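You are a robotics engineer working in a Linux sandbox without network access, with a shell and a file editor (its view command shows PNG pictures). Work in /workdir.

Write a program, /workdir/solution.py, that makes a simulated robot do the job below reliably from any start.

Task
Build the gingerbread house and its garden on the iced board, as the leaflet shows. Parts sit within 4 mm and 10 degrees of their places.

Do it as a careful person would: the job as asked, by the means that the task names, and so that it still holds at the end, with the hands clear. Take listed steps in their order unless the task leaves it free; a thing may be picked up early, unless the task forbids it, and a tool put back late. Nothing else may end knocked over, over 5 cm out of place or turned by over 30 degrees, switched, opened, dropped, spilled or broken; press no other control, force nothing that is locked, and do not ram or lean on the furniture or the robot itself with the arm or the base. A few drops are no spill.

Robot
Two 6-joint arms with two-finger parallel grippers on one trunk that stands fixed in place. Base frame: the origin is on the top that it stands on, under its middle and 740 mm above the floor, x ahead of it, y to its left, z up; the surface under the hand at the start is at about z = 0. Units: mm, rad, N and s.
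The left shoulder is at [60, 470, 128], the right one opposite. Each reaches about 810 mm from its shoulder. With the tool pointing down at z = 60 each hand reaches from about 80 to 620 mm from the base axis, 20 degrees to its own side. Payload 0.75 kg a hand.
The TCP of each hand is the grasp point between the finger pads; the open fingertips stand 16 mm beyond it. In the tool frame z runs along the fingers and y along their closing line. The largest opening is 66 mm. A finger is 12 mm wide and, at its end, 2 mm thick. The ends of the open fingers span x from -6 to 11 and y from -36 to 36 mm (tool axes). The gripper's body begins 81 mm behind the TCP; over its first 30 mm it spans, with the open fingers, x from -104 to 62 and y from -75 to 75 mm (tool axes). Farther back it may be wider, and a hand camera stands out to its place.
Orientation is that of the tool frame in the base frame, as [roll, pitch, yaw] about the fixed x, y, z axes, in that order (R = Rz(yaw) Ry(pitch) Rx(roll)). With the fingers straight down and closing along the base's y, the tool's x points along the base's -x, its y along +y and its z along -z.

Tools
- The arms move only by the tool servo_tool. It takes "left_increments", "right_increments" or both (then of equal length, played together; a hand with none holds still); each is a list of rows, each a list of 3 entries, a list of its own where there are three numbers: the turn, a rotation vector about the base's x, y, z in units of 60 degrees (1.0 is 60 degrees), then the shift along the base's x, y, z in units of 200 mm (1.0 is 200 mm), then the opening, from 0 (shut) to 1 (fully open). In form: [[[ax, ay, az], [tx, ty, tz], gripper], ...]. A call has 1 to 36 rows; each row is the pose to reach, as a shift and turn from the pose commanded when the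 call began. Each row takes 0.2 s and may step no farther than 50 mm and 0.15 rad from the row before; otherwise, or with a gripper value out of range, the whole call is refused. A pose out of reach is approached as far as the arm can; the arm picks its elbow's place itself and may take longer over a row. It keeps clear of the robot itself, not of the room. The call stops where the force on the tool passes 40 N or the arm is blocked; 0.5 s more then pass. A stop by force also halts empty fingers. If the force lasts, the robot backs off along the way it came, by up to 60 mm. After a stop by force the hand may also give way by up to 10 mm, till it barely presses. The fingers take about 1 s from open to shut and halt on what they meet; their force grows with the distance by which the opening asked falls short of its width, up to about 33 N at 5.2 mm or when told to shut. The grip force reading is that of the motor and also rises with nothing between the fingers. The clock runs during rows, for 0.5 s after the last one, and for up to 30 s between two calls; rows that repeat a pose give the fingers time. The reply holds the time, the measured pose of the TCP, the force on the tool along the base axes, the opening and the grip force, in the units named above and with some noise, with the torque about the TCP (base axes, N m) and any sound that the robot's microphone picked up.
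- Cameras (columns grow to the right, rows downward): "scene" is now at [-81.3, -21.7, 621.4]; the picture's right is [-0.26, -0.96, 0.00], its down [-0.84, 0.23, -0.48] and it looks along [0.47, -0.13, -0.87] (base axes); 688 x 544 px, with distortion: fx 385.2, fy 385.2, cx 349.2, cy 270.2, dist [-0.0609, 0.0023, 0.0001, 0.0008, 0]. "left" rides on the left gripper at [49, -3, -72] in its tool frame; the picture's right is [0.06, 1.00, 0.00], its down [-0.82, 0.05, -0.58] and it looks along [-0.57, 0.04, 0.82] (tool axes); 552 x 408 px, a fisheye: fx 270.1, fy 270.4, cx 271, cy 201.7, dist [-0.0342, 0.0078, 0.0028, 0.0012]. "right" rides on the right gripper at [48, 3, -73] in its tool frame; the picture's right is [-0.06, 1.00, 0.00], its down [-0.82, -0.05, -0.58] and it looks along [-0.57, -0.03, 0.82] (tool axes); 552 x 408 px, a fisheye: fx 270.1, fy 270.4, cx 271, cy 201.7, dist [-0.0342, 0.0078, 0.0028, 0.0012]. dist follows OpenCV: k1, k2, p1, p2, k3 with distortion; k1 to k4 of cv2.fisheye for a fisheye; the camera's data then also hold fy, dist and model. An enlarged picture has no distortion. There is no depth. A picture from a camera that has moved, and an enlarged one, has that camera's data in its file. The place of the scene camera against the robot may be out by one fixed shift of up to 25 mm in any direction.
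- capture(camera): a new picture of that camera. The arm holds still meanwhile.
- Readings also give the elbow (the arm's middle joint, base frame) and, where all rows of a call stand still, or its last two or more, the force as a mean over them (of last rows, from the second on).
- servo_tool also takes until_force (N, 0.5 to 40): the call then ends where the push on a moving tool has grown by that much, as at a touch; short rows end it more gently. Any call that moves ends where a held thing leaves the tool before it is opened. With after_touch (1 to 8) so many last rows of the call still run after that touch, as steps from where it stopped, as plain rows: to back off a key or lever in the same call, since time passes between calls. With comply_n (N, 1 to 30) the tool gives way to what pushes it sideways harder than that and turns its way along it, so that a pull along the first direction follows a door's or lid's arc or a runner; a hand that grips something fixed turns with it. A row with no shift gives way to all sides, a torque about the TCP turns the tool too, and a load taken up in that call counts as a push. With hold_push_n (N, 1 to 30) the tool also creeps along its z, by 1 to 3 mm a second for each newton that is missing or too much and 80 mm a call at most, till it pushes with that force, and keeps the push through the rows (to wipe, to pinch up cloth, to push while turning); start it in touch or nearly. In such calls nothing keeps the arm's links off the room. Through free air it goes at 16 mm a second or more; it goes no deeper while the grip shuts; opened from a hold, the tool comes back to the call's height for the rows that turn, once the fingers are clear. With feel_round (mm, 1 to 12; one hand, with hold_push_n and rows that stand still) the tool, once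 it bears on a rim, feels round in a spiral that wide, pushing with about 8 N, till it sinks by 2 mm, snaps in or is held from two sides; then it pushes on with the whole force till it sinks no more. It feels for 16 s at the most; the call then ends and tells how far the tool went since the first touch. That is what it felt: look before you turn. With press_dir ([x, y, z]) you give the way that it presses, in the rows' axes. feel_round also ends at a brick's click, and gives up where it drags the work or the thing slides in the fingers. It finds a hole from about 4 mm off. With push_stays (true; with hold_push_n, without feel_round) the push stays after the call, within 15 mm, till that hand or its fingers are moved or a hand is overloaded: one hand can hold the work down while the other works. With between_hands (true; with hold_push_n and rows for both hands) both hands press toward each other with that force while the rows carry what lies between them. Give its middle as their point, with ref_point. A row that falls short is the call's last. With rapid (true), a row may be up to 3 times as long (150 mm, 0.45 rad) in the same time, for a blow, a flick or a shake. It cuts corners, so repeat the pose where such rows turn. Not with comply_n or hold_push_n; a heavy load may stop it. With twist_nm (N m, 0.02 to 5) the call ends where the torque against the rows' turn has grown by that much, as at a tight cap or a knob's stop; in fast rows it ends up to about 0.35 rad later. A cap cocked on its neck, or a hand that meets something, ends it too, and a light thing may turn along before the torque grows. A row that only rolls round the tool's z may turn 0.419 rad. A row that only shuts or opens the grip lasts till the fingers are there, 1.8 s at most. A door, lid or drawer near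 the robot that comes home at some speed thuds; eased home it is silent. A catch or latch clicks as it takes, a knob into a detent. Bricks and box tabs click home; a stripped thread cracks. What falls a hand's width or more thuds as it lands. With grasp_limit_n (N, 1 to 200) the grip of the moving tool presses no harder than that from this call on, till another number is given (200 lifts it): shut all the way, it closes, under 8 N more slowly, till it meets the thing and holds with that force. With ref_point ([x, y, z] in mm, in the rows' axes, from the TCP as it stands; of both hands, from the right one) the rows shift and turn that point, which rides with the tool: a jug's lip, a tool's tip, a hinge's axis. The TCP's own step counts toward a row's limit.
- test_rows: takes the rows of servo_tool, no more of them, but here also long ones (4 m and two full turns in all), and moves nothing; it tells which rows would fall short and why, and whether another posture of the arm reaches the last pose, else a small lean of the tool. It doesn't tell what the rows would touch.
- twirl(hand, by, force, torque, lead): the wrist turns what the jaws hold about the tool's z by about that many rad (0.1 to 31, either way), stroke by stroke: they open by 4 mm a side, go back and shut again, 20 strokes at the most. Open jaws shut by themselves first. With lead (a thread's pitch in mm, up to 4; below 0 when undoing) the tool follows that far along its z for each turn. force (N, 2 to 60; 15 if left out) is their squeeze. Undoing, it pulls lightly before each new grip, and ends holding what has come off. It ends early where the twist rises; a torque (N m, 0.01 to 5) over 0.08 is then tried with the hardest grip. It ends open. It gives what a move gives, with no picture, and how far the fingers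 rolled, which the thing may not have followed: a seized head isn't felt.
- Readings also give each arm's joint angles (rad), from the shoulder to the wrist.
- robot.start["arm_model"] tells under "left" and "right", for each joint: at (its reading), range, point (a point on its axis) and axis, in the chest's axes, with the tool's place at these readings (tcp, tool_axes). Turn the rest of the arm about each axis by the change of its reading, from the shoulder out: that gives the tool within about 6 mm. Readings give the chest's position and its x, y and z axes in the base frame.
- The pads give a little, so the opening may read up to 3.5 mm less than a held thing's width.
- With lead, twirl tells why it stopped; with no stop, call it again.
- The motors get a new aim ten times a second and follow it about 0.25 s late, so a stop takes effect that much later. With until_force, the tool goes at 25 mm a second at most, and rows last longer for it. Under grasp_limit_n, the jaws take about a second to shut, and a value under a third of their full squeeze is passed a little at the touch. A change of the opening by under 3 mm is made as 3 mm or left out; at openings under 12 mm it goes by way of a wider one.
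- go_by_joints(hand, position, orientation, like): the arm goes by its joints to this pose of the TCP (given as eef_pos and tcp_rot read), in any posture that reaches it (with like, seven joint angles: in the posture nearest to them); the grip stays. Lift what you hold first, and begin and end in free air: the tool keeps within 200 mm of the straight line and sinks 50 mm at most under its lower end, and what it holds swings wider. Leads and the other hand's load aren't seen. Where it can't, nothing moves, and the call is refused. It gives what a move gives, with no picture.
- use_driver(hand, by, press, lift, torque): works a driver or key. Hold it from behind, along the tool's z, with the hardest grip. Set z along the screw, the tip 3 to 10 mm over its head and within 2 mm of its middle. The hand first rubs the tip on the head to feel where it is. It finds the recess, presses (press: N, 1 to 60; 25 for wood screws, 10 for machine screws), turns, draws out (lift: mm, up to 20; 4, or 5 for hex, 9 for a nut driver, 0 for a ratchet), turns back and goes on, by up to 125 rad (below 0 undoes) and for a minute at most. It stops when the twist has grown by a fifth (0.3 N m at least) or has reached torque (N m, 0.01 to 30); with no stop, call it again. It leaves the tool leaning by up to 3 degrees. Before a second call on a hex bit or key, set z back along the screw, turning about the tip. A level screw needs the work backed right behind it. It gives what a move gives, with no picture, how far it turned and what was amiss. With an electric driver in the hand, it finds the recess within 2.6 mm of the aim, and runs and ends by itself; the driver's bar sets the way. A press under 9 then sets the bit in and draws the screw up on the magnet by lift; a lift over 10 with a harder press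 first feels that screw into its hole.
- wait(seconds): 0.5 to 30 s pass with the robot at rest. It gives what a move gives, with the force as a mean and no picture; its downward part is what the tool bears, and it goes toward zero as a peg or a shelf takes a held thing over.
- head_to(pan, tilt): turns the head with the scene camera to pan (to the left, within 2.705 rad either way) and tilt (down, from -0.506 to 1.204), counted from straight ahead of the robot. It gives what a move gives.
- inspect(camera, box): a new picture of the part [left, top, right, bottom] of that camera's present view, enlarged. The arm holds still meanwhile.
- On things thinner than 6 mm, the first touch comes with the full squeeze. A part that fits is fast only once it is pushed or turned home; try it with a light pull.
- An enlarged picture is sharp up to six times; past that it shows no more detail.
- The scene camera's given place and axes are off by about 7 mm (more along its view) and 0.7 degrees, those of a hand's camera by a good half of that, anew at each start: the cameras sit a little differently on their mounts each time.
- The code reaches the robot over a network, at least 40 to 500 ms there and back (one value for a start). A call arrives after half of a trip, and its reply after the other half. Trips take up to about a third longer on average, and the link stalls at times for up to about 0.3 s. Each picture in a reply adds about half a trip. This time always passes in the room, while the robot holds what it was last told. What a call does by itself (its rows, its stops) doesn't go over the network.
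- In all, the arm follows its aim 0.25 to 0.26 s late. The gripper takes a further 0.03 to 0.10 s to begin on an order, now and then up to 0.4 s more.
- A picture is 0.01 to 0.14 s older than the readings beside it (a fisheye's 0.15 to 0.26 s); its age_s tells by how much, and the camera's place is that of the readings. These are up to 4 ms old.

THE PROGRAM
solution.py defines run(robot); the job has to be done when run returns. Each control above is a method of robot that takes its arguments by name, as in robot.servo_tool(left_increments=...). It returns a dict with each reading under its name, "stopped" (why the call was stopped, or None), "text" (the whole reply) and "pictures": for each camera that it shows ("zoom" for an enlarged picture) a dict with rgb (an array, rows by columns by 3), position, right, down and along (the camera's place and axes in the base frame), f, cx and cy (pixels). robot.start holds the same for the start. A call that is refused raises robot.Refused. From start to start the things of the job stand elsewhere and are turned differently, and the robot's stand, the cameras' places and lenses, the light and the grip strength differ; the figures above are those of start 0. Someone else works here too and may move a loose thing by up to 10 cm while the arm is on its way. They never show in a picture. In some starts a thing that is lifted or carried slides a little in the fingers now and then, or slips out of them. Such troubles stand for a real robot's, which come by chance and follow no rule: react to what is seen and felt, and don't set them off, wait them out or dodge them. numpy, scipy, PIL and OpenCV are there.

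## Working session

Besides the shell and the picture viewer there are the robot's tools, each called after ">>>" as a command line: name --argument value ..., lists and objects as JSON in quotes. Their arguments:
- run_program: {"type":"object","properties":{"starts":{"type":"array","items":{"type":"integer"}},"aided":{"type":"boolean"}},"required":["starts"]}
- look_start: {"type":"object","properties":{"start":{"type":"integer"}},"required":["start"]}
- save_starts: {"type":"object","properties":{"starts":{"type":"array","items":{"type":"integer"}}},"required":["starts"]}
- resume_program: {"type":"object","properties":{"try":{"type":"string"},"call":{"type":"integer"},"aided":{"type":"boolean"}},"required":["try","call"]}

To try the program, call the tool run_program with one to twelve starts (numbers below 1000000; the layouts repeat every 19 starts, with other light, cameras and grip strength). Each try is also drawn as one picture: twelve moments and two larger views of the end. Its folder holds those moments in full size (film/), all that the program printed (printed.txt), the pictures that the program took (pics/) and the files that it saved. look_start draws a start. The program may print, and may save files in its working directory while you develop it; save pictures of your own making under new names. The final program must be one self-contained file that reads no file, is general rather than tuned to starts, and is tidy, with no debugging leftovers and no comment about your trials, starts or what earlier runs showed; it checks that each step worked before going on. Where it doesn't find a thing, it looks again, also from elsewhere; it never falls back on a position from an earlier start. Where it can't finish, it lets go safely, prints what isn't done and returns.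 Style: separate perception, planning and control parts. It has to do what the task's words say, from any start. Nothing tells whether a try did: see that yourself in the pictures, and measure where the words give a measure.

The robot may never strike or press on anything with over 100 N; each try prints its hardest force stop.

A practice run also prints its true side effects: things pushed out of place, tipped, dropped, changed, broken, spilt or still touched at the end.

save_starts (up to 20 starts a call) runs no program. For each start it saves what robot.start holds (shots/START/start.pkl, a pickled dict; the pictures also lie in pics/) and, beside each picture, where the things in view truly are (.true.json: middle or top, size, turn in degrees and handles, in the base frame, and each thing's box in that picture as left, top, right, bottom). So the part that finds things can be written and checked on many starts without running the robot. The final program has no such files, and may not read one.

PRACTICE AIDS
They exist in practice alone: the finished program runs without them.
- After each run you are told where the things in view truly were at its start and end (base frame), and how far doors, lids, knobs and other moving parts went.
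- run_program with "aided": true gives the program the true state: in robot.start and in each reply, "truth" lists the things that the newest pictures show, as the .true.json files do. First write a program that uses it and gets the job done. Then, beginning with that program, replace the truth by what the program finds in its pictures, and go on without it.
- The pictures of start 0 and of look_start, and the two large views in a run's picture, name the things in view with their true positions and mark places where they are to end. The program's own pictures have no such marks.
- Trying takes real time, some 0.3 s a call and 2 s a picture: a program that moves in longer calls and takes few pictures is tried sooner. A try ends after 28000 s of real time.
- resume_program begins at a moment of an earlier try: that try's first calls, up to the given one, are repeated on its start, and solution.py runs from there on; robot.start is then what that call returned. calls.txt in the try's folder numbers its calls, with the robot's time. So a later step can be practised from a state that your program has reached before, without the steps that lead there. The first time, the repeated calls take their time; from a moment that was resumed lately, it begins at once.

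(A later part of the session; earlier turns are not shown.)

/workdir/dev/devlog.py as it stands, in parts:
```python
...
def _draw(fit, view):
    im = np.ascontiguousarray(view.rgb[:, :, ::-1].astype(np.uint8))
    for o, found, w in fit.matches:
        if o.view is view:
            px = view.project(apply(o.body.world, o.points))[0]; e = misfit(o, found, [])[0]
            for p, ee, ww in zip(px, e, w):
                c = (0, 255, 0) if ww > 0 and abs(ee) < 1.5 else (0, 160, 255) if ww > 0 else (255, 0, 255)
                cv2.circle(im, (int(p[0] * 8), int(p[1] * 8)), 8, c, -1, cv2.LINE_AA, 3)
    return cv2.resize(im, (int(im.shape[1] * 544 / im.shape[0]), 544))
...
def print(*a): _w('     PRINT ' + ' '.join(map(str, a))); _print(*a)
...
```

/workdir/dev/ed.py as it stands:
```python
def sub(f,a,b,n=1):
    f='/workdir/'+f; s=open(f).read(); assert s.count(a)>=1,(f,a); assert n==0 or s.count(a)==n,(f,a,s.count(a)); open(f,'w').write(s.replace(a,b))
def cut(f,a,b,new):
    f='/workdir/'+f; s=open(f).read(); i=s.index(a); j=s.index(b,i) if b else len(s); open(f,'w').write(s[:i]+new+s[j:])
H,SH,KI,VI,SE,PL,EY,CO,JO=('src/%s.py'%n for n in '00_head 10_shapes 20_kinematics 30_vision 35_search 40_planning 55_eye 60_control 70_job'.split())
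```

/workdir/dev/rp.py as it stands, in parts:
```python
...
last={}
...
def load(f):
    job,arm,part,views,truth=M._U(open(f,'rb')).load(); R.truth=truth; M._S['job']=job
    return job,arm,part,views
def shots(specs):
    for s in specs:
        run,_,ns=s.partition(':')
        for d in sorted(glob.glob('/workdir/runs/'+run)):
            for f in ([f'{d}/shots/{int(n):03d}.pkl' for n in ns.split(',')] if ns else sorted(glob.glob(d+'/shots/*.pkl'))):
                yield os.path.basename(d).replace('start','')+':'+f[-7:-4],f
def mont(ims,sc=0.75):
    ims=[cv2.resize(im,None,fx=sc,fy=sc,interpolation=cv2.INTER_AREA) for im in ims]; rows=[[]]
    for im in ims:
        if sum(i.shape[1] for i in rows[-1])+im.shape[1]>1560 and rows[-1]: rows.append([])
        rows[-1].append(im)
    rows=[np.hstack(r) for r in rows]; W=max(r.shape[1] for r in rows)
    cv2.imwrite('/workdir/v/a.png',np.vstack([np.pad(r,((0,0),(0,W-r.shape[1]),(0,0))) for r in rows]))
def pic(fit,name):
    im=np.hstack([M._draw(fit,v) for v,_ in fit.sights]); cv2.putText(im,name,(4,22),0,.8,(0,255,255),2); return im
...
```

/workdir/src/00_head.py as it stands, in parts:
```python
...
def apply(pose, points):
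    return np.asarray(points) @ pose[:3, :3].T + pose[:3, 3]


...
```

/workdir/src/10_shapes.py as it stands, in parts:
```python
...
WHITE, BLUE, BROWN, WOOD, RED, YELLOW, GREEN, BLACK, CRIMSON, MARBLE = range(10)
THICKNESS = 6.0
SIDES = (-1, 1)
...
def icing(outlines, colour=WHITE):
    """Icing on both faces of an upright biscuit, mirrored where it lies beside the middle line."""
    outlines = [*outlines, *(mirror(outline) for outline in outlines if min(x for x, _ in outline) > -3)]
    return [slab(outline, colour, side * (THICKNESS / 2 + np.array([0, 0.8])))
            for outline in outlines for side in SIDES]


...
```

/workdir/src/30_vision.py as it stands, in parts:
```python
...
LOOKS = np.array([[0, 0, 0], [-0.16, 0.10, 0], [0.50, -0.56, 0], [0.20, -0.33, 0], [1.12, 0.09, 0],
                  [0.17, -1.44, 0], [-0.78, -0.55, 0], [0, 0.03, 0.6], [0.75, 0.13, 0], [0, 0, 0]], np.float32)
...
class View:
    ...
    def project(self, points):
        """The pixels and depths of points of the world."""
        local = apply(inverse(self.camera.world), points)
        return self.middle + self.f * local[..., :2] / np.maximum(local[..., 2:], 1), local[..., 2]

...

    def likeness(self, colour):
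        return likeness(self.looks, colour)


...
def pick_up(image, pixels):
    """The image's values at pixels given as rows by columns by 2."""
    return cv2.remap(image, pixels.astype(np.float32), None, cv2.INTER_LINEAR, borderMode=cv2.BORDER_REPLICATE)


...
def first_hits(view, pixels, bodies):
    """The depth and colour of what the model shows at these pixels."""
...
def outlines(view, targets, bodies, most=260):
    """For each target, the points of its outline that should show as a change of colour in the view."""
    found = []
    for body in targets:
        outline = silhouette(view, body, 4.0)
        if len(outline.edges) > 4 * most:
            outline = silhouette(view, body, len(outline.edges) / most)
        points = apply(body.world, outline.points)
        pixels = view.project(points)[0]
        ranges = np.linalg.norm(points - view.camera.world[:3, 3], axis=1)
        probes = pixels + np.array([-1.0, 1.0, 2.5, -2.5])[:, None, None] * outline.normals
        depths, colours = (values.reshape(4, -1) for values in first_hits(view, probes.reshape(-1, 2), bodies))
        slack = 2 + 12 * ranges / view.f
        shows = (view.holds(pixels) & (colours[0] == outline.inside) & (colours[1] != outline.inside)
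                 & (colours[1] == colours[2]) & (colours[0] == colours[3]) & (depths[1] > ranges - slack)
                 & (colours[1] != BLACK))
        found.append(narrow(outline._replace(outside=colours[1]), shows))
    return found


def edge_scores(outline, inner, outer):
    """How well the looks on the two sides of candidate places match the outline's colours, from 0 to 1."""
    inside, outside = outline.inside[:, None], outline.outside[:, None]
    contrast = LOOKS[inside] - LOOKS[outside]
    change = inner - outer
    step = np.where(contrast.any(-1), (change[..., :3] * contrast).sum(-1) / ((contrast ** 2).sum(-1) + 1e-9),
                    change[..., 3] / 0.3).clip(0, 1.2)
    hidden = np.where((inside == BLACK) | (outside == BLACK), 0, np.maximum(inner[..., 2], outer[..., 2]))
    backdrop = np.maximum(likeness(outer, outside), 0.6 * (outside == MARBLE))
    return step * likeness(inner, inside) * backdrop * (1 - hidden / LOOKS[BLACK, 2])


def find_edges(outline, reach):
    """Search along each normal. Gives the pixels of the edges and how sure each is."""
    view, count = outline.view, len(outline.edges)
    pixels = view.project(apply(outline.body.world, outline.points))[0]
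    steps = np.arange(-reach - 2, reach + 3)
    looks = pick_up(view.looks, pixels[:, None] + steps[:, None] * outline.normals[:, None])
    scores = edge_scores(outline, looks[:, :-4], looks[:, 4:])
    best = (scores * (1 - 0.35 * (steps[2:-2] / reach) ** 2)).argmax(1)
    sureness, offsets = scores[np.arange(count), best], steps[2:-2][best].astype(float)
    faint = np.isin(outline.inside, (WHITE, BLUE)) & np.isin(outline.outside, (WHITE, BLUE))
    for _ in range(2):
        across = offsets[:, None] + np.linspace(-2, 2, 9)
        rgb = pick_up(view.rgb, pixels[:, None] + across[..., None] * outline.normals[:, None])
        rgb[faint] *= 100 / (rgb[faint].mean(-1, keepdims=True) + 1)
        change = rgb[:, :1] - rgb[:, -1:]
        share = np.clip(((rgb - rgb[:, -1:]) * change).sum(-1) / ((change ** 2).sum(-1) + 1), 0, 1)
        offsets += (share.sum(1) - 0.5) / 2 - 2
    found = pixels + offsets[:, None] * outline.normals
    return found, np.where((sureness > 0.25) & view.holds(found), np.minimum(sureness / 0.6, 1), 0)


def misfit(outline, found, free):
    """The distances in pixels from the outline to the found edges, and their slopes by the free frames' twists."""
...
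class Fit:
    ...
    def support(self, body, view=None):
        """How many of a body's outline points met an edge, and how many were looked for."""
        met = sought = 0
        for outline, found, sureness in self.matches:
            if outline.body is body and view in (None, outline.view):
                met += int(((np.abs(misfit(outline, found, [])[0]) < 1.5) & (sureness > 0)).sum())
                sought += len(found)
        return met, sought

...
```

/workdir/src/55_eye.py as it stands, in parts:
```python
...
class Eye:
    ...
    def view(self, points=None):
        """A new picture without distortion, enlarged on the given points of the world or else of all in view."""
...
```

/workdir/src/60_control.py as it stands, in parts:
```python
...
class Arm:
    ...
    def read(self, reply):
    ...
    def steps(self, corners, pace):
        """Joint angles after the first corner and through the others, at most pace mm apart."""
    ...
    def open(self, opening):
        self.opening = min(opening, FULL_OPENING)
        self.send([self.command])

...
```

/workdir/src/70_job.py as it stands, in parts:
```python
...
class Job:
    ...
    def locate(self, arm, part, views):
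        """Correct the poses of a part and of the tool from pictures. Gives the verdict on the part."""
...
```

View /workdir/v/a.png

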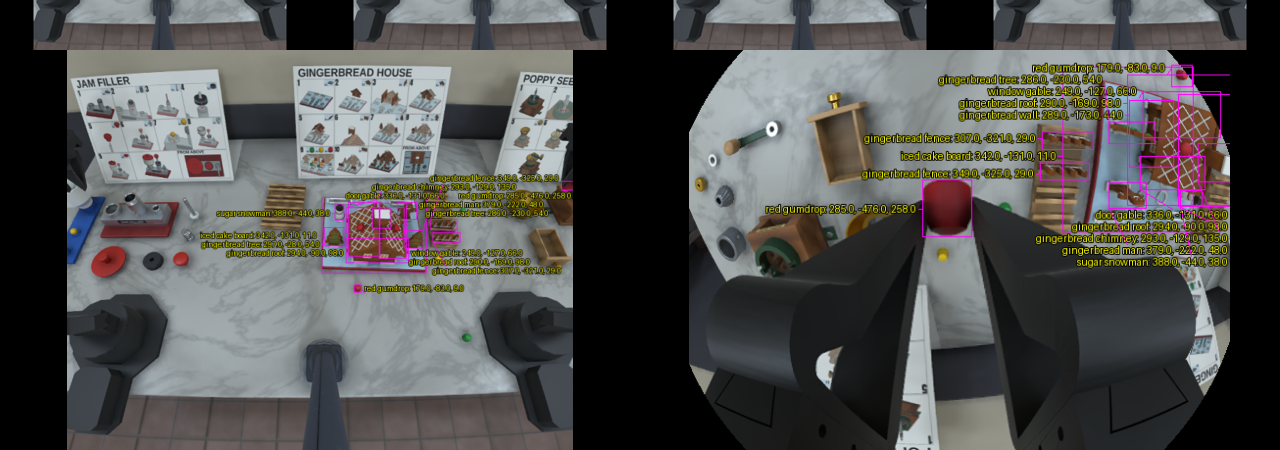

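```bash
cd /workdir && python - <<'EOF'
exec(open('dev/ed.py').read())
sub(SH,'THICKNESS = 6.0','THICKNESS = 6.8')
sub(SH,'np.array([0, 0.8])))\n            for outline','np.array([0, 0.55])))\n            for outline')
sub(VI,'''        depths, colours = (values.reshape(4, -1) for values in first_hits(view, probes.reshape(-1, 2), bodies))
''','''        depths, colours = (values.reshape(4, -1) for values in first_hits(view, probes.reshape(-1, 2), bodies))
        covered = view.is_dark(pixels - 4 * outline.normals) & view.is_dark(pixels + 4 * outline.normals)
''')
sub(VI,'''                 & (colours[1] != BLACK))''','''                 & (colours[1] != BLACK) & ~covered)''')
sub(VI,'''    def likeness(self, colour):
''','''    def is_dark(self, pixels):
        columns, rows = np.clip(pixels.round(), 0, self.size - 1).astype(int).T
        return self.looks[rows, columns, 2] > 0.4 * LOOKS[BLACK, 2]

    def likeness(self, colour):
''')
sub(VI,'backdrop = np.maximum(likeness(outer, outside), 0.6 * (outside == MARBLE))','backdrop = np.maximum(likeness(outer, outside), 0.6)')
sub(VI,'''                met += int(((np.abs(misfit(outline, found, [])[0]) < 1.5) & (sureness > 0)).sum())
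''','''                depths = outline.view.project(apply(body.world, outline.points))[1]
                slack = np.maximum(1.5, 0.6 * outline.view.f / depths)
                met += int(((np.abs(misfit(outline, found, [])[0]) < slack) & (sureness > 0)).sum())
''')
EOF
sed -i "s/c = (0, 255, 0) if ww > 0 and abs(ee) < 1.5/c = (0, 255, 0) if ww > 0 and abs(ee) < max(1.5, 0.6 * view.f \/ view.project(o.body.centre)[1])/" dev/devlog.py
cd dev; time python rp.py odd '017_*' 2>&1 | grep -v Warn | cut -c1-170 | tail -75
```

```text
017_0:054 wall held True [ 0.2 -0.7 -1.3 -0.8  0.1 -0.3] [287, 264] 75/88 91/161  ERR [ 0.  -0.7 -0.8] tilt 1/0
017_0:056 wall rest True [ 0.2 -1.9  0.1 -1.1  0.   0.1] [319, 305] 61/95 96/173  ERR [-0.2 -1.  -1. ] tilt 1/0
017_0:093 chimney held True [ 0.7 -0.3 -0.1 -0.3 -0.6 -0. ] [165, 145] 82/89 29/48  ERR [ 0.7 -0.3  0.5] tilt 1/0
017_0:095 chimney rest True [ 0.2  2.1  2.6 -0.5  0.7 -0.7] [235, 223] 130/145 46/50  ERR [ 0.8  0.5 -1. ] tilt 1/0
017_0:101 chimney held True [ 0.4 -1.   0.  -1.2 -0.3 -0.9] [103, 103] 55/86 13/25  ERR [1.5 0.3 0.4] tilt 1/0
017_0:103 chimney held True [ 0.6  0.1 -0.2 -0.1 -0.6  0.4] [89, 84] 51/88 17/21  ERR [ 0.5 -0.5  0.8] tilt 0/0
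017_0:105 chimney rest True [-0.1 -0.   3.  -1.1  0.1  0.1] [260, 248] 133/157 68/72  ERR [ 0.3 -0.4 -0.7] tilt 1/0
017_0:109 tree held True [ 0.1 -0.2 -0.5 -0.1  1.   0.6] [370, 351] 64/102 286/315  ERR [ 1.1  2.1 -1.4] tilt 1/0
017_0:111 tree held True [-0.4  0.5 -0.3  0.3  1.2  1. ] [280, 265] 44/87 234/275  ERR [ 0.9  1.6 -0.6] tilt 1/0
017_0:113 tree rest True [ 0.9 -0.5  0.3  0.1  0.1  0.3] [458, 442] 132/207 299/308  ERR [ 1.   1.7 -0.9] tilt 0/0
017_0:125 snowman held True [ 0.2 -0.2  0.4 -0.1 -0.3 -0.2] [186, 166] 23/46 74/87  ERR [-0.   1.3  0.9] tilt 0/0
017_0:127 snowman held True [-0.   0.6 -0.7 -0.2 -0.2 -0.4] [142, 130] 84/131 39/45  ERR [0.  1.2 0.3] tilt 0/1
017_0:129 snowman rest True [ 1.2 -0.3  1.5  0.  -0.2 -1. ] [273, 262] 123/195 100/105  ERR [ 0.4  0.4 -0.1] tilt 0/0
017_0:135 man held True [ 0.  -0.  -0.7 -0.1  0.4 -0.3] [153, 147] 55/109 94/106  ERR [ 0.3 -0.7  0. ] tilt 1/0
017_0:141 red gumdrop held True [0.3 0.5 0.4 0.1 0.2 0.2] [190, 181] 18/34 40/40  ERR [-0.2  0.5  0. ] tilt 7/7
017_0:143 red gumdrop held False [-2.2 -2.  -0.3 -0.7  0.3 -0. ] [79, 79] 24/63 0/0  ERR [0.1 1.6 0.7] tilt 1/0
017_0:145 red gumdrop held True [-0.2 -0.1  0.  -0.2 -0.2  0.2] [178, 169] 17/36 40/41  ERR [-0.8  0.   0.7] tilt 7/7
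017_0:147 red gumdrop held False [-0.2 -0.2  0.2 -0.5 -0.3 -0.1] [71, 65] 25/73 0/0  ERR [0.2 0.5 0.9] tilt 1/0
017_0:149 red gumdrop held True [ 0.1  0.1  0.2 -0.2  0.1  0.2] [185, 178] 18/37 42/42  ERR [-0.2  1.  -0.1] tilt 7/7
017_0:151 red gumdrop held False [-0.1 -0.2  0.1 -0.9 -0.5 -0.1] [91, 86] 27/75 0/0  ERR [0.1 0.8 0.8] tilt 1/0
017_0:153 red gumdrop held True [ 0.  -0.1 -0.  -0.1 -0.3  0. ] [189, 179] 21/41 42/43  ERR [-0.5  0.8  0.6] tilt 7/7
017_0:155 red gumdrop held False [-1.5 -1.3 -0.1 -2.   1.6 -0.1] [79, 79] 33/66 0/0  ERR [0.  0.9 1. ] tilt 1/1
017_0:157 red gumdrop held True [ 0.  -0.   0.1 -0.1 -0.1  0.2] [194, 184] 22/39 39/42  ERR [0.  0.5 0.4] tilt 7/7
017_0:159 red gumdrop held False [-0.2 -0.1  0.1 -0.5 -0.3 -0. ] [66, 65] 26/72 0/0  ERR [0.9 0.7 1.5] tilt 1/1
017_0:161 red gumdrop held True [-0.2 -0.1 -0.   0.1  0.1  0.2] [187, 175] 22/40 43/44  ERR [-0.4  0.7  0.4] tilt 7/7
017_0:163 red gumdrop held False [-0.2 -0.2  0.2 -0.6 -0.5 -0.1] [67, 63] 27/73 0/0  ERR [0.6 0.7 0.8] tilt 1/1
017_0:165 red gumdrop held True [ 0.3  0.2  0.2  0.  -0.1  0.2] [185, 175] 18/39 41/41  ERR [-0.2  1.1 -0.1] tilt 6/7
017_0:167 red gumdrop held False [-0.2 -0.2  0.1 -0.8 -0.4 -0. ] [74, 70] 27/71 0/0  ERR [0.4 1.7 1.5] tilt 1/1
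017_4:048 wall held False [-0.3  0.  -0.4  0.   0.  -0. ] [4, 4] 2/120 0/14  ERR [-2.6 -5.1  2.9] tilt 0/1
017_4:050 wall held False [-0.3  0.  -0.3  0.   0.  -0. ] [2, 2] 2/118 0/15  ERR [-3.1 -4.5  2.3] tilt 0/0
017_4:052 wall held False [ 2.5 -0.1 -2.7 -0.   0.6 -0.1] [4, 5] 2/121 0/18  ERR [-3.2 -4.5  2.3] tilt 0/1
017_4:054 wall held False [ 2.6 -0.1 -2.7  0.   0.7  0. ] [4, 5] 2/119 0/20  ERR [-2.8 -4.8  3. ] tilt 0/1
017_4:056 wall held False [ 3.  -0.1 -2.8  0.   0.4  0. ] [3, 5] 2/112 0/21  ERR [-3.1 -4.3  3.1] tilt 0/1
017_4:058 wall held False [ 0.  0.  0. -0. -0.  0.] [2, 2] 2/125 0/15  ERR [-4.  -5.3  3.3] tilt 0/1
017_7:037 window gable held True [ 2.6  0.8 -0.5  0.7 -0.4  0. ] [535, 510] 93/130 420/450  ERR [-0.8  0.2 -1.4] tilt 1/0
017_7:039 window gable held True [-2.8  0.1  0.2  0.1  0.3 -0. ] [533, 509] 124/131 382/422  ERR [-1.   0.  -0.1] tilt 1/1
017_7:047 wall held True [ 0.2  0.2 -0.7  0.3 -0.   0. ] [108, 101] 85/113 23/40  ERR [1.3 0.2 1.2] tilt 1/1
017_7:071 roof held True [ 0.5  0.4  0.3 -1.2  0.9  0.6] [770, 737] 136/234 595/665  ERR [-0.4 -0.7  0.6] tilt 40/40
017_7:073 roof held True [-0.9 -0.1 -0.9 -0.3  0.2  0.7] [672, 647] 115/212 536/628  ERR [-0.9 -0.5 -0.2] tilt 40/41
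n 122 quantiles [[0.02, 0.46, 0.88], [0.19, 0.65, 0.9]]
real	1m5.831s
user	1m34.613s
sys	0m1.864s
```

```bash
cd /workdir/dev && python rp.py pic 017_start0:147,54,111,125,135,103 017_start7:71 2>&1 | grep -v Warn | cut -c1-150
```

```text
017_0:147 red gumdrop held False [-0.2 -0.2  0.2 -0.5 -0.3 -0.1] [71, 65] 25/73 0/0  ERR [0.2 0.5 0.9] tilt 1/0
017_0:054 wall held True [ 0.2 -0.7 -1.3 -0.8  0.1 -0.3] [287, 264] 75/88 91/161  ERR [ 0.  -0.7 -0.8] tilt 1/0
017_0:111 tree held True [-0.4  0.5 -0.3  0.3  1.2  1. ] [280, 265] 44/87 234/275  ERR [ 0.9  1.6 -0.6] tilt 1/0
017_0:125 snowman held True [ 0.2 -0.2  0.4 -0.1 -0.3 -0.2] [186, 166] 23/46 74/87  ERR [-0.   1.3  0.9] tilt 0/0
017_0:135 man held True [ 0.  -0.  -0.7 -0.1  0.4 -0.3] [153, 147] 55/109 94/106  ERR [ 0.3 -0.7  0. ] tilt 1/0
017_0:103 chimney held True [ 0.6  0.1 -0.2 -0.1 -0.6  0.4] [89, 84] 51/88 17/21  ERR [ 0.5 -0.5  0.8] tilt 0/0
017_7:071 roof held True [ 0.5  0.4  0.3 -1.2  0.9  0.6] [770, 737] 136/234 595/665  ERR [-0.4 -0.7  0.6] tilt 40/40
n 7 quantiles [[0.36, 0.44, 0.51], [0.59, 0.69, 0.85]]
```

View /workdir/v/a.png

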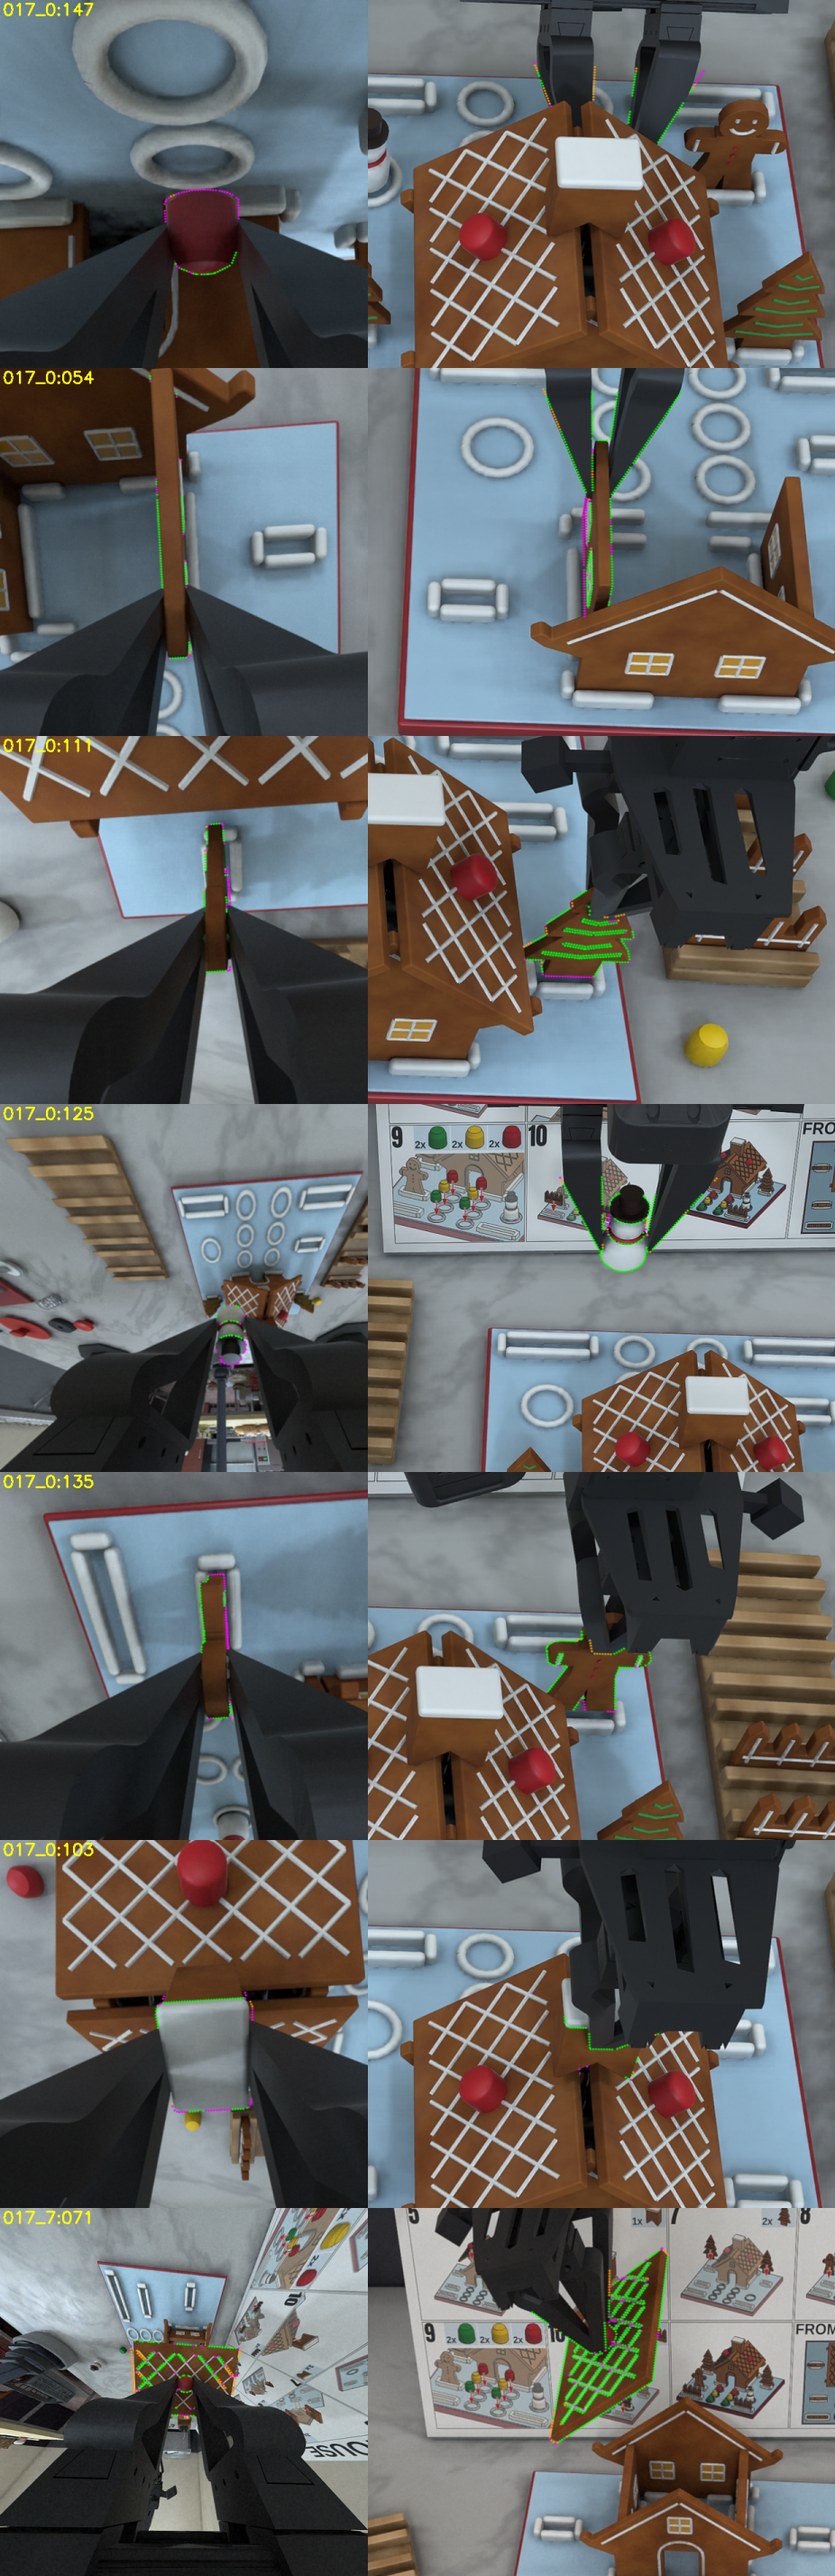

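```bash
cd /workdir && python - <<'EOF'
exec(open('dev/ed.py').read())
cut(VI,'    hidden = np.where((inside == BLACK)','def find_edges','''    return step * likeness(inner, inside) * np.maximum(likeness(outer, outside), 0.6)


''')
EOF
cd dev; time python rp.py odd '017_*' 2>&1 | grep -v Warn | cut -c1-170 | grep -v "017_4:0[45]" | tail -75
```

```text
017_0:093 chimney held True [ 0.7 -0.4 -0.1 -0.3 -0.7 -0.1] [165, 161] 82/89 29/47  ERR [ 0.7 -0.4  0.5] tilt 1/0
017_0:095 chimney rest True [ 0.2  2.2  2.6 -0.4  0.8 -0.7] [233, 223] 130/145 46/50  ERR [ 0.8  0.6 -1. ] tilt 1/0
017_0:101 chimney held True [ 0.2 -0.1  0.3  0.1 -0.2 -0.1] [108, 106] 61/86 12/24  ERR [1.3 0.7 0.7] tilt 0/0
017_0:103 chimney held True [ 0.6  0.  -0.2 -0.1 -0.7  0.4] [97, 84] 57/88 19/21  ERR [ 0.5 -0.5  0.8] tilt 0/0
017_0:105 chimney rest True [-0.1 -0.1  3.  -1.2  0.1  0.1] [266, 254] 138/158 69/72  ERR [ 0.3 -0.4 -0.7] tilt 1/0
017_0:109 tree held True [ 0.1 -0.2 -0.6 -0.1  1.   0.7] [374, 351] 64/103 290/314  ERR [ 1.2  2.1 -1.5] tilt 1/0
017_0:111 tree held True [-0.4  0.5 -0.1  0.4  1.1  1. ] [312, 292] 53/91 257/276  ERR [ 0.8  1.4 -0.5] tilt 1/0
017_0:125 snowman held True [ 0.2 -0.2  0.4 -0.1 -0.3 -0.2] [189, 169] 25/46 75/86  ERR [-0.1  1.3  0.9] tilt 0/0
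017_0:141 red gumdrop held True [0.3 0.5 0.4 0.1 0.2 0.2] [190, 180] 18/34 40/40  ERR [-0.2  0.5  0. ] tilt 7/7
017_0:143 red gumdrop held False [-0.2 -0.2  0.2 -0.6 -0.6 -0. ] [84, 79] 22/71 0/0  ERR [0.1 1.6 0.7] tilt 1/0
017_0:145 red gumdrop held True [-0.2 -0.1  0.  -0.3 -0.2  0.3] [179, 171] 19/36 40/41  ERR [-0.8  0.   0.7] tilt 7/7
017_0:147 red gumdrop held False [-0.2 -0.3  0.2 -0.5 -0.3 -0.1] [73, 66] 26/73 0/0  ERR [0.2 0.5 0.9] tilt 1/0
017_0:149 red gumdrop held True [ 0.1  0.1  0.2 -0.2  0.   0.2] [187, 178] 20/38 42/42  ERR [-0.2  1.  -0.1] tilt 7/7
017_0:151 red gumdrop held False [-0.1 -0.3  0.1 -0.9 -0.6 -0.1] [94, 88] 29/75 0/0  ERR [0.1 0.8 0.8] tilt 1/0
017_0:153 red gumdrop held True [ 0.  -0.1 -0.  -0.1 -0.3  0. ] [190, 179] 22/41 42/43  ERR [-0.5  0.8  0.6] tilt 7/7
017_0:155 red gumdrop held False [-0.2 -0.2  0.2 -0.5 -0.1 -0. ] [83, 79] 32/70 0/0  ERR [0.  0.9 1. ] tilt 1/1
017_0:157 red gumdrop held True [ 0.1 -0.   0.1 -0.1 -0.1  0.2] [195, 185] 22/39 40/42  ERR [0.  0.5 0.4] tilt 7/7
017_0:159 red gumdrop held False [-0.2 -0.1  0.1 -0.5 -0.3 -0. ] [67, 65] 26/72 0/0  ERR [0.9 0.7 1.5] tilt 1/1
017_0:161 red gumdrop held True [-0.2 -0.1 -0.   0.1  0.1  0.2] [187, 177] 23/40 42/44  ERR [-0.4  0.7  0.4] tilt 7/7
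017_0:163 red gumdrop held False [-0.2 -0.2  0.2 -0.6 -0.5 -0. ] [68, 65] 27/71 0/0  ERR [0.6 0.7 0.8] tilt 1/1
017_0:165 red gumdrop held True [ 0.3  0.2  0.2  0.  -0.1  0.2] [186, 176] 19/39 41/41  ERR [-0.2  1.1 -0.1] tilt 6/7
017_0:167 red gumdrop held False [-0.2 -0.2  0.1 -0.8 -0.4 -0. ] [74, 71] 27/71 0/0  ERR [0.4 1.7 1.5] tilt 1/1
017_7:037 window gable held True [ 2.6  0.8 -0.5  0.7 -0.4  0. ] [554, 529] 94/132 438/450  ERR [-0.8  0.2 -1.4] tilt 1/0
017_7:039 window gable held True [-2.8  0.2  0.2  0.2  0.3 -0. ] [571, 548] 122/132 423/430  ERR [-0.9  0.  -0.1] tilt 1/1
017_7:071 roof held True [ 0.5  0.3  0.3 -1.2  0.9  0.6] [792, 758] 144/236 609/666  ERR [-0.4 -0.7  0.6] tilt 40/40
017_7:073 roof held True [-0.9 -0.1 -0.9 -0.4  0.2  0.8] [686, 659] 121/212 543/629  ERR [-0.9 -0.6 -0.2] tilt 40/41
n 122 quantiles [[0.02, 0.46, 0.91], [0.54, 0.74, 0.95]]
real	1m4.681s
user	1m35.314s
sys	0m1.905s
```

```bash
cd /workdir/dev && cat > t23.py <<'EOF'
from rp import *
np.set_printoptions(precision=2)
for name,f in shots(sys.argv[1:]):
    job,arm,part,views=load(f); job.locate(arm,part,views); fit=last['locate'][1]
    for o,found,w in fit.matches:
        if o.body is part and o.view is views[0]:
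            px=o.view.project(apply(o.body.world,o.points))[0]
            a,b=(pick_up(o.view.looks,(px+s*2.5*o.normals)[:,None])[:,0] for s in (-1,1)); ra=pick_up(o.view.rgb,(px-2.5*o.normals)[:,None])[:,0]
            for i in np.flatnonzero(w==0)[::7]: print(name,part.name,o.inside[i],o.outside[i],a[i],b[i],ra[i].round(), o.view.cast)
EOF
python t23.py 017_start0:147,141,135,111 2>&1 | grep -v Warn
```

```text
017_0:147 red gumdrop 4 0 [0.49 0.04 0.   4.21] [-0.02 -0.01  0.59  3.94] [62. 38. 40.] [-0.06  0.02]
017_0:147 red gumdrop 4 0 [0.3  0.01 0.19 4.26] [-0.03 -0.    0.41  4.19] [65. 49. 51.] [-0.06  0.02]
017_0:147 red gumdrop 4 2 [0.29 0.01 0.04 4.43] [ 0.08 -0.06  0.04  4.53] [78. 61. 63.] [-0.06  0.02]
017_0:147 red gumdrop 4 0 [0.53 0.06 0.   4.26] [ 0.04 -0.03  0.    4.83] [66. 38. 42.] [-0.06  0.02]
017_0:147 red gumdrop 4 0 [0.53 0.06 0.   4.29] [ 0.05 -0.03  0.    4.83] [68. 40. 44.] [-0.06  0.02]
017_0:147 red gumdrop 4 2 [ 0.36 -0.01  0.    4.6 ] [ 0.25 -0.15  0.39  3.78] [102.  76.  77.] [-0.06  0.02]
017_0:147 red gumdrop 4 2 [0.8  0.   0.   4.47] [ 0.66 -0.42  0.    3.98] [81. 35. 36.] [-0.06  0.02]
017_0:141 red gumdrop 4 2 [0.34 0.09 0.   4.99] [ 0.68 -0.38  0.    4.17] [141. 104. 118.] [-0.06  0.02]
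017_0:141 red gumdrop 4 2 [0.26 0.08 0.   5.07] [ 0.66 -0.35  0.    4.17] [155. 126. 140.] [-0.06  0.02]
017_0:135 man 2 0 [ 0.47 -0.27  0.    4.53] [0.22 0.02 0.25 4.41] [88. 58. 44.] [-0.06  0.02]
017_0:135 man 2 1 [ 0.48 -0.34  0.    4.47] [0.48 0.07 0.   4.41] [81. 51. 35.] [-0.06  0.02]
017_0:135 man 2 0 [ 0.46 -0.21  0.    4.51] [0.13 0.01 0.45 4.28] [87. 57. 46.] [-0.06  0.02]
017_0:111 tree 2 1 [0.02 0.03 0.58 4.06] [-0.16  0.11  0.18  4.57] [46. 48. 52.] [-0.06  0.02]
017_0:111 tree 6 1 [-0.23 -0.07  0.    4.77] [-0.11  0.08  0.    5.23] [ 79. 109. 105.] [-0.06  0.02]
017_0:111 tree 6 0 [-0.26 -0.31  0.07  4.36] [-0.01 -0.01  0.1   4.62] [49. 72. 52.] [-0.06  0.02]
017_0:111 tree 6 1 [-0.37 -0.22  0.05  4.38] [-0.14  0.09  0.03  4.67] [46. 75. 60.] [-0.06  0.02]
017_0:111 tree 6 1 [-0.37 -0.29  0.03  4.29] [-0.16  0.09  0.19  4.57] [41. 68. 50.] [-0.06  0.02]
```

```bash
cd /workdir && python - <<'EOF'
exec(open('dev/ed.py').read())
cut(VI,'    steps = np.arange(-reach - 2, reach + 3)\n','    faint = ','''    steps, lines = np.arange(-reach, reach + 1), np.arange(-reach - 5, reach + 6)[:, None] * outline.normals[:, None]
    looks = pick_up(view.looks, pixels[:, None] + lines)
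    near, far = (looks[:, 3:-7], looks[:, 7:-3]), (looks[:, :-10], looks[:, 10:])
    sharpness = np.linalg.norm(near[0] - near[1], axis=2) / (np.linalg.norm(far[0] - far[1], axis=2) + 0.01)
    scores = np.maximum(edge_scores(outline, *near), 0.8 * edge_scores(outline, *far) * sharpness.clip(0, 1))
    best = (scores * (1 - 0.35 * (steps / reach) ** 2)).argmax(1)
    sureness, offsets = scores[np.arange(count), best], steps[best].astype(float)
''')
EOF
cd dev; time python rp.py odd '017_*' 2>&1 | grep -v Warn | cut -c1-170 | grep -v "017_4:0[45]" | tail -75
```

```text
017_0:056 wall rest True [ 0.1 -1.9  0.1 -1.1  0.   0. ] [364, 349] 92/96 110/174  ERR [-0.2 -1.  -1. ] tilt 1/0
017_0:093 chimney held True [ 0.6 -0.2 -0.1 -0.2 -0.5  0.1] [166, 155] 84/90 28/47  ERR [ 0.6 -0.3  0.5] tilt 1/0
017_0:095 chimney rest True [ 0.3  2.3  2.6 -0.3  0.8 -0.7] [252, 232] 132/147 45/47  ERR [ 0.8  0.6 -1. ] tilt 1/0
017_0:105 chimney rest True [-0.1 -0.1  3.  -1.2  0.1  0.1] [268, 256] 140/158 69/72  ERR [ 0.3 -0.4 -0.7] tilt 1/0
017_0:109 tree held True [ 0.1 -0.2 -0.6 -0.1  1.   0.7] [374, 343] 63/100 292/311  ERR [ 1.2  2.1 -1.5] tilt 1/0
017_0:111 tree held True [-0.4  0.4  0.   0.5  1.   0.9] [300, 291] 42/91 256/275  ERR [ 0.7  1.3 -0.3] tilt 1/0
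017_0:125 snowman held True [ 0.2 -0.2  0.4 -0.1 -0.3 -0.2] [190, 173] 25/46 76/87  ERR [-0.1  1.3  0.9] tilt 0/0
017_0:141 red gumdrop held True [0.4 0.5 0.4 0.1 0.1 0.2] [190, 181] 19/35 40/40  ERR [-0.2  0.5  0. ] tilt 7/7
017_0:143 red gumdrop held True [-0.2 -0.2  0.2 -0.7  0.3 -0.1] [103, 96] 45/74 0/0  ERR [-0.1  1.5  0.8] tilt 1/0
017_0:145 red gumdrop held True [-0.2 -0.1 -0.  -0.2 -0.2  0.3] [183, 173] 21/36 41/42  ERR [-0.8  0.1  0.7] tilt 7/7
017_0:147 red gumdrop held False [-0.2 -0.1  0.2 -0.7  0.4 -0.2] [81, 77] 37/69 0/0  ERR [0.2 0.5 0.9] tilt 1/0
017_0:149 red gumdrop held True [ 0.1  0.1  0.2 -0.2  0.   0.2] [186, 176] 19/38 42/42  ERR [-0.2  1.  -0.1] tilt 7/7
017_0:153 red gumdrop held True [ 0.  -0.1 -0.  -0.1 -0.4  0. ] [191, 179] 22/41 42/43  ERR [-0.5  0.8  0.6] tilt 7/7
017_0:157 red gumdrop held True [ 0.1 -0.   0.1 -0.  -0.1  0.2] [194, 184] 22/40 39/42  ERR [0.  0.5 0.4] tilt 7/7
017_0:159 red gumdrop held False [-0.1 -0.1  0.1 -0.8  0.1 -0. ] [72, 68] 32/73 0/0  ERR [0.9 0.7 1.5] tilt 1/1
017_0:161 red gumdrop held True [-0.2 -0.1 -0.   0.   0.1  0.2] [187, 177] 23/40 42/44  ERR [-0.4  0.7  0.4] tilt 6/7
017_0:163 red gumdrop held True [-0.1 -0.2  0.2 -0.8 -0.1 -0.1] [79, 75] 40/71 0/0  ERR [0.5 0.6 1. ] tilt 1/1
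017_0:165 red gumdrop held True [ 0.3  0.2  0.2  0.  -0.1  0.2] [186, 176] 19/39 41/41  ERR [-0.2  1.1 -0.1] tilt 6/7
017_0:167 red gumdrop held False [-0.1 -0.1  0.1 -0.7 -0.1 -0. ] [84, 77] 36/69 0/0  ERR [0.4 1.7 1.5] tilt 1/1
017_7:037 window gable held True [ 2.6  0.8 -0.5  0.7 -0.4  0. ] [552, 528] 94/132 437/450  ERR [-0.8  0.2 -1.4] tilt 1/0
017_7:039 window gable held True [-2.8  0.2  0.2  0.2  0.3 -0. ] [572, 555] 120/131 426/432  ERR [-0.9  0.  -0.1] tilt 1/1
017_7:071 roof held True [ 0.4  0.4  0.3 -1.2  0.9  0.5] [793, 764] 141/232 612/666  ERR [-0.5 -0.6  0.5] tilt 40/40
017_7:073 roof held True [-0.9 -0.1 -0.9 -0.3  0.2  0.7] [686, 664] 120/210 544/629  ERR [-0.9 -0.6 -0.2] tilt 40/41
n 122 quantiles [[0.02, 0.54, 0.94], [0.21, 0.76, 0.96]]
real	1m5.637s
user	1m39.893s
sys	0m1.737s
```

```bash
cd /workdir/dev && python rp.py pic 017_start7:73 017_start0:56,93 2>&1 | grep -v Warn | cut -c1-150; python - <<'EOF'
import cv2
from rp import *
ims=[]
for name,f in shots(['017_start7:73','017_start0:56,93']):
    job,arm,part,views=load(f); job.locate(arm,part,views); fit=last['locate'][1]
    im=pic(fit,name); ims.append(im[:,:544] if '73' in name else im[:,544:])
mont(ims,1)
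EOF
```

```text
017_7:073 roof held True [-0.9 -0.1 -0.9 -0.3  0.2  0.7] [686, 664] 120/210 544/629  ERR [-0.9 -0.6 -0.2] tilt 40/41
017_0:056 wall rest True [ 0.1 -1.9  0.1 -1.1  0.   0. ] [364, 349] 92/96 110/174  ERR [-0.2 -1.  -1. ] tilt 1/0
017_0:093 chimney held True [ 0.6 -0.2 -0.1 -0.2 -0.5  0.1] [166, 155] 84/90 28/47  ERR [ 0.6 -0.3  0.5] tilt 1/0
n 3 quantiles [[0.59, 0.64, 0.93], [0.6, 0.6, 0.63]]
```

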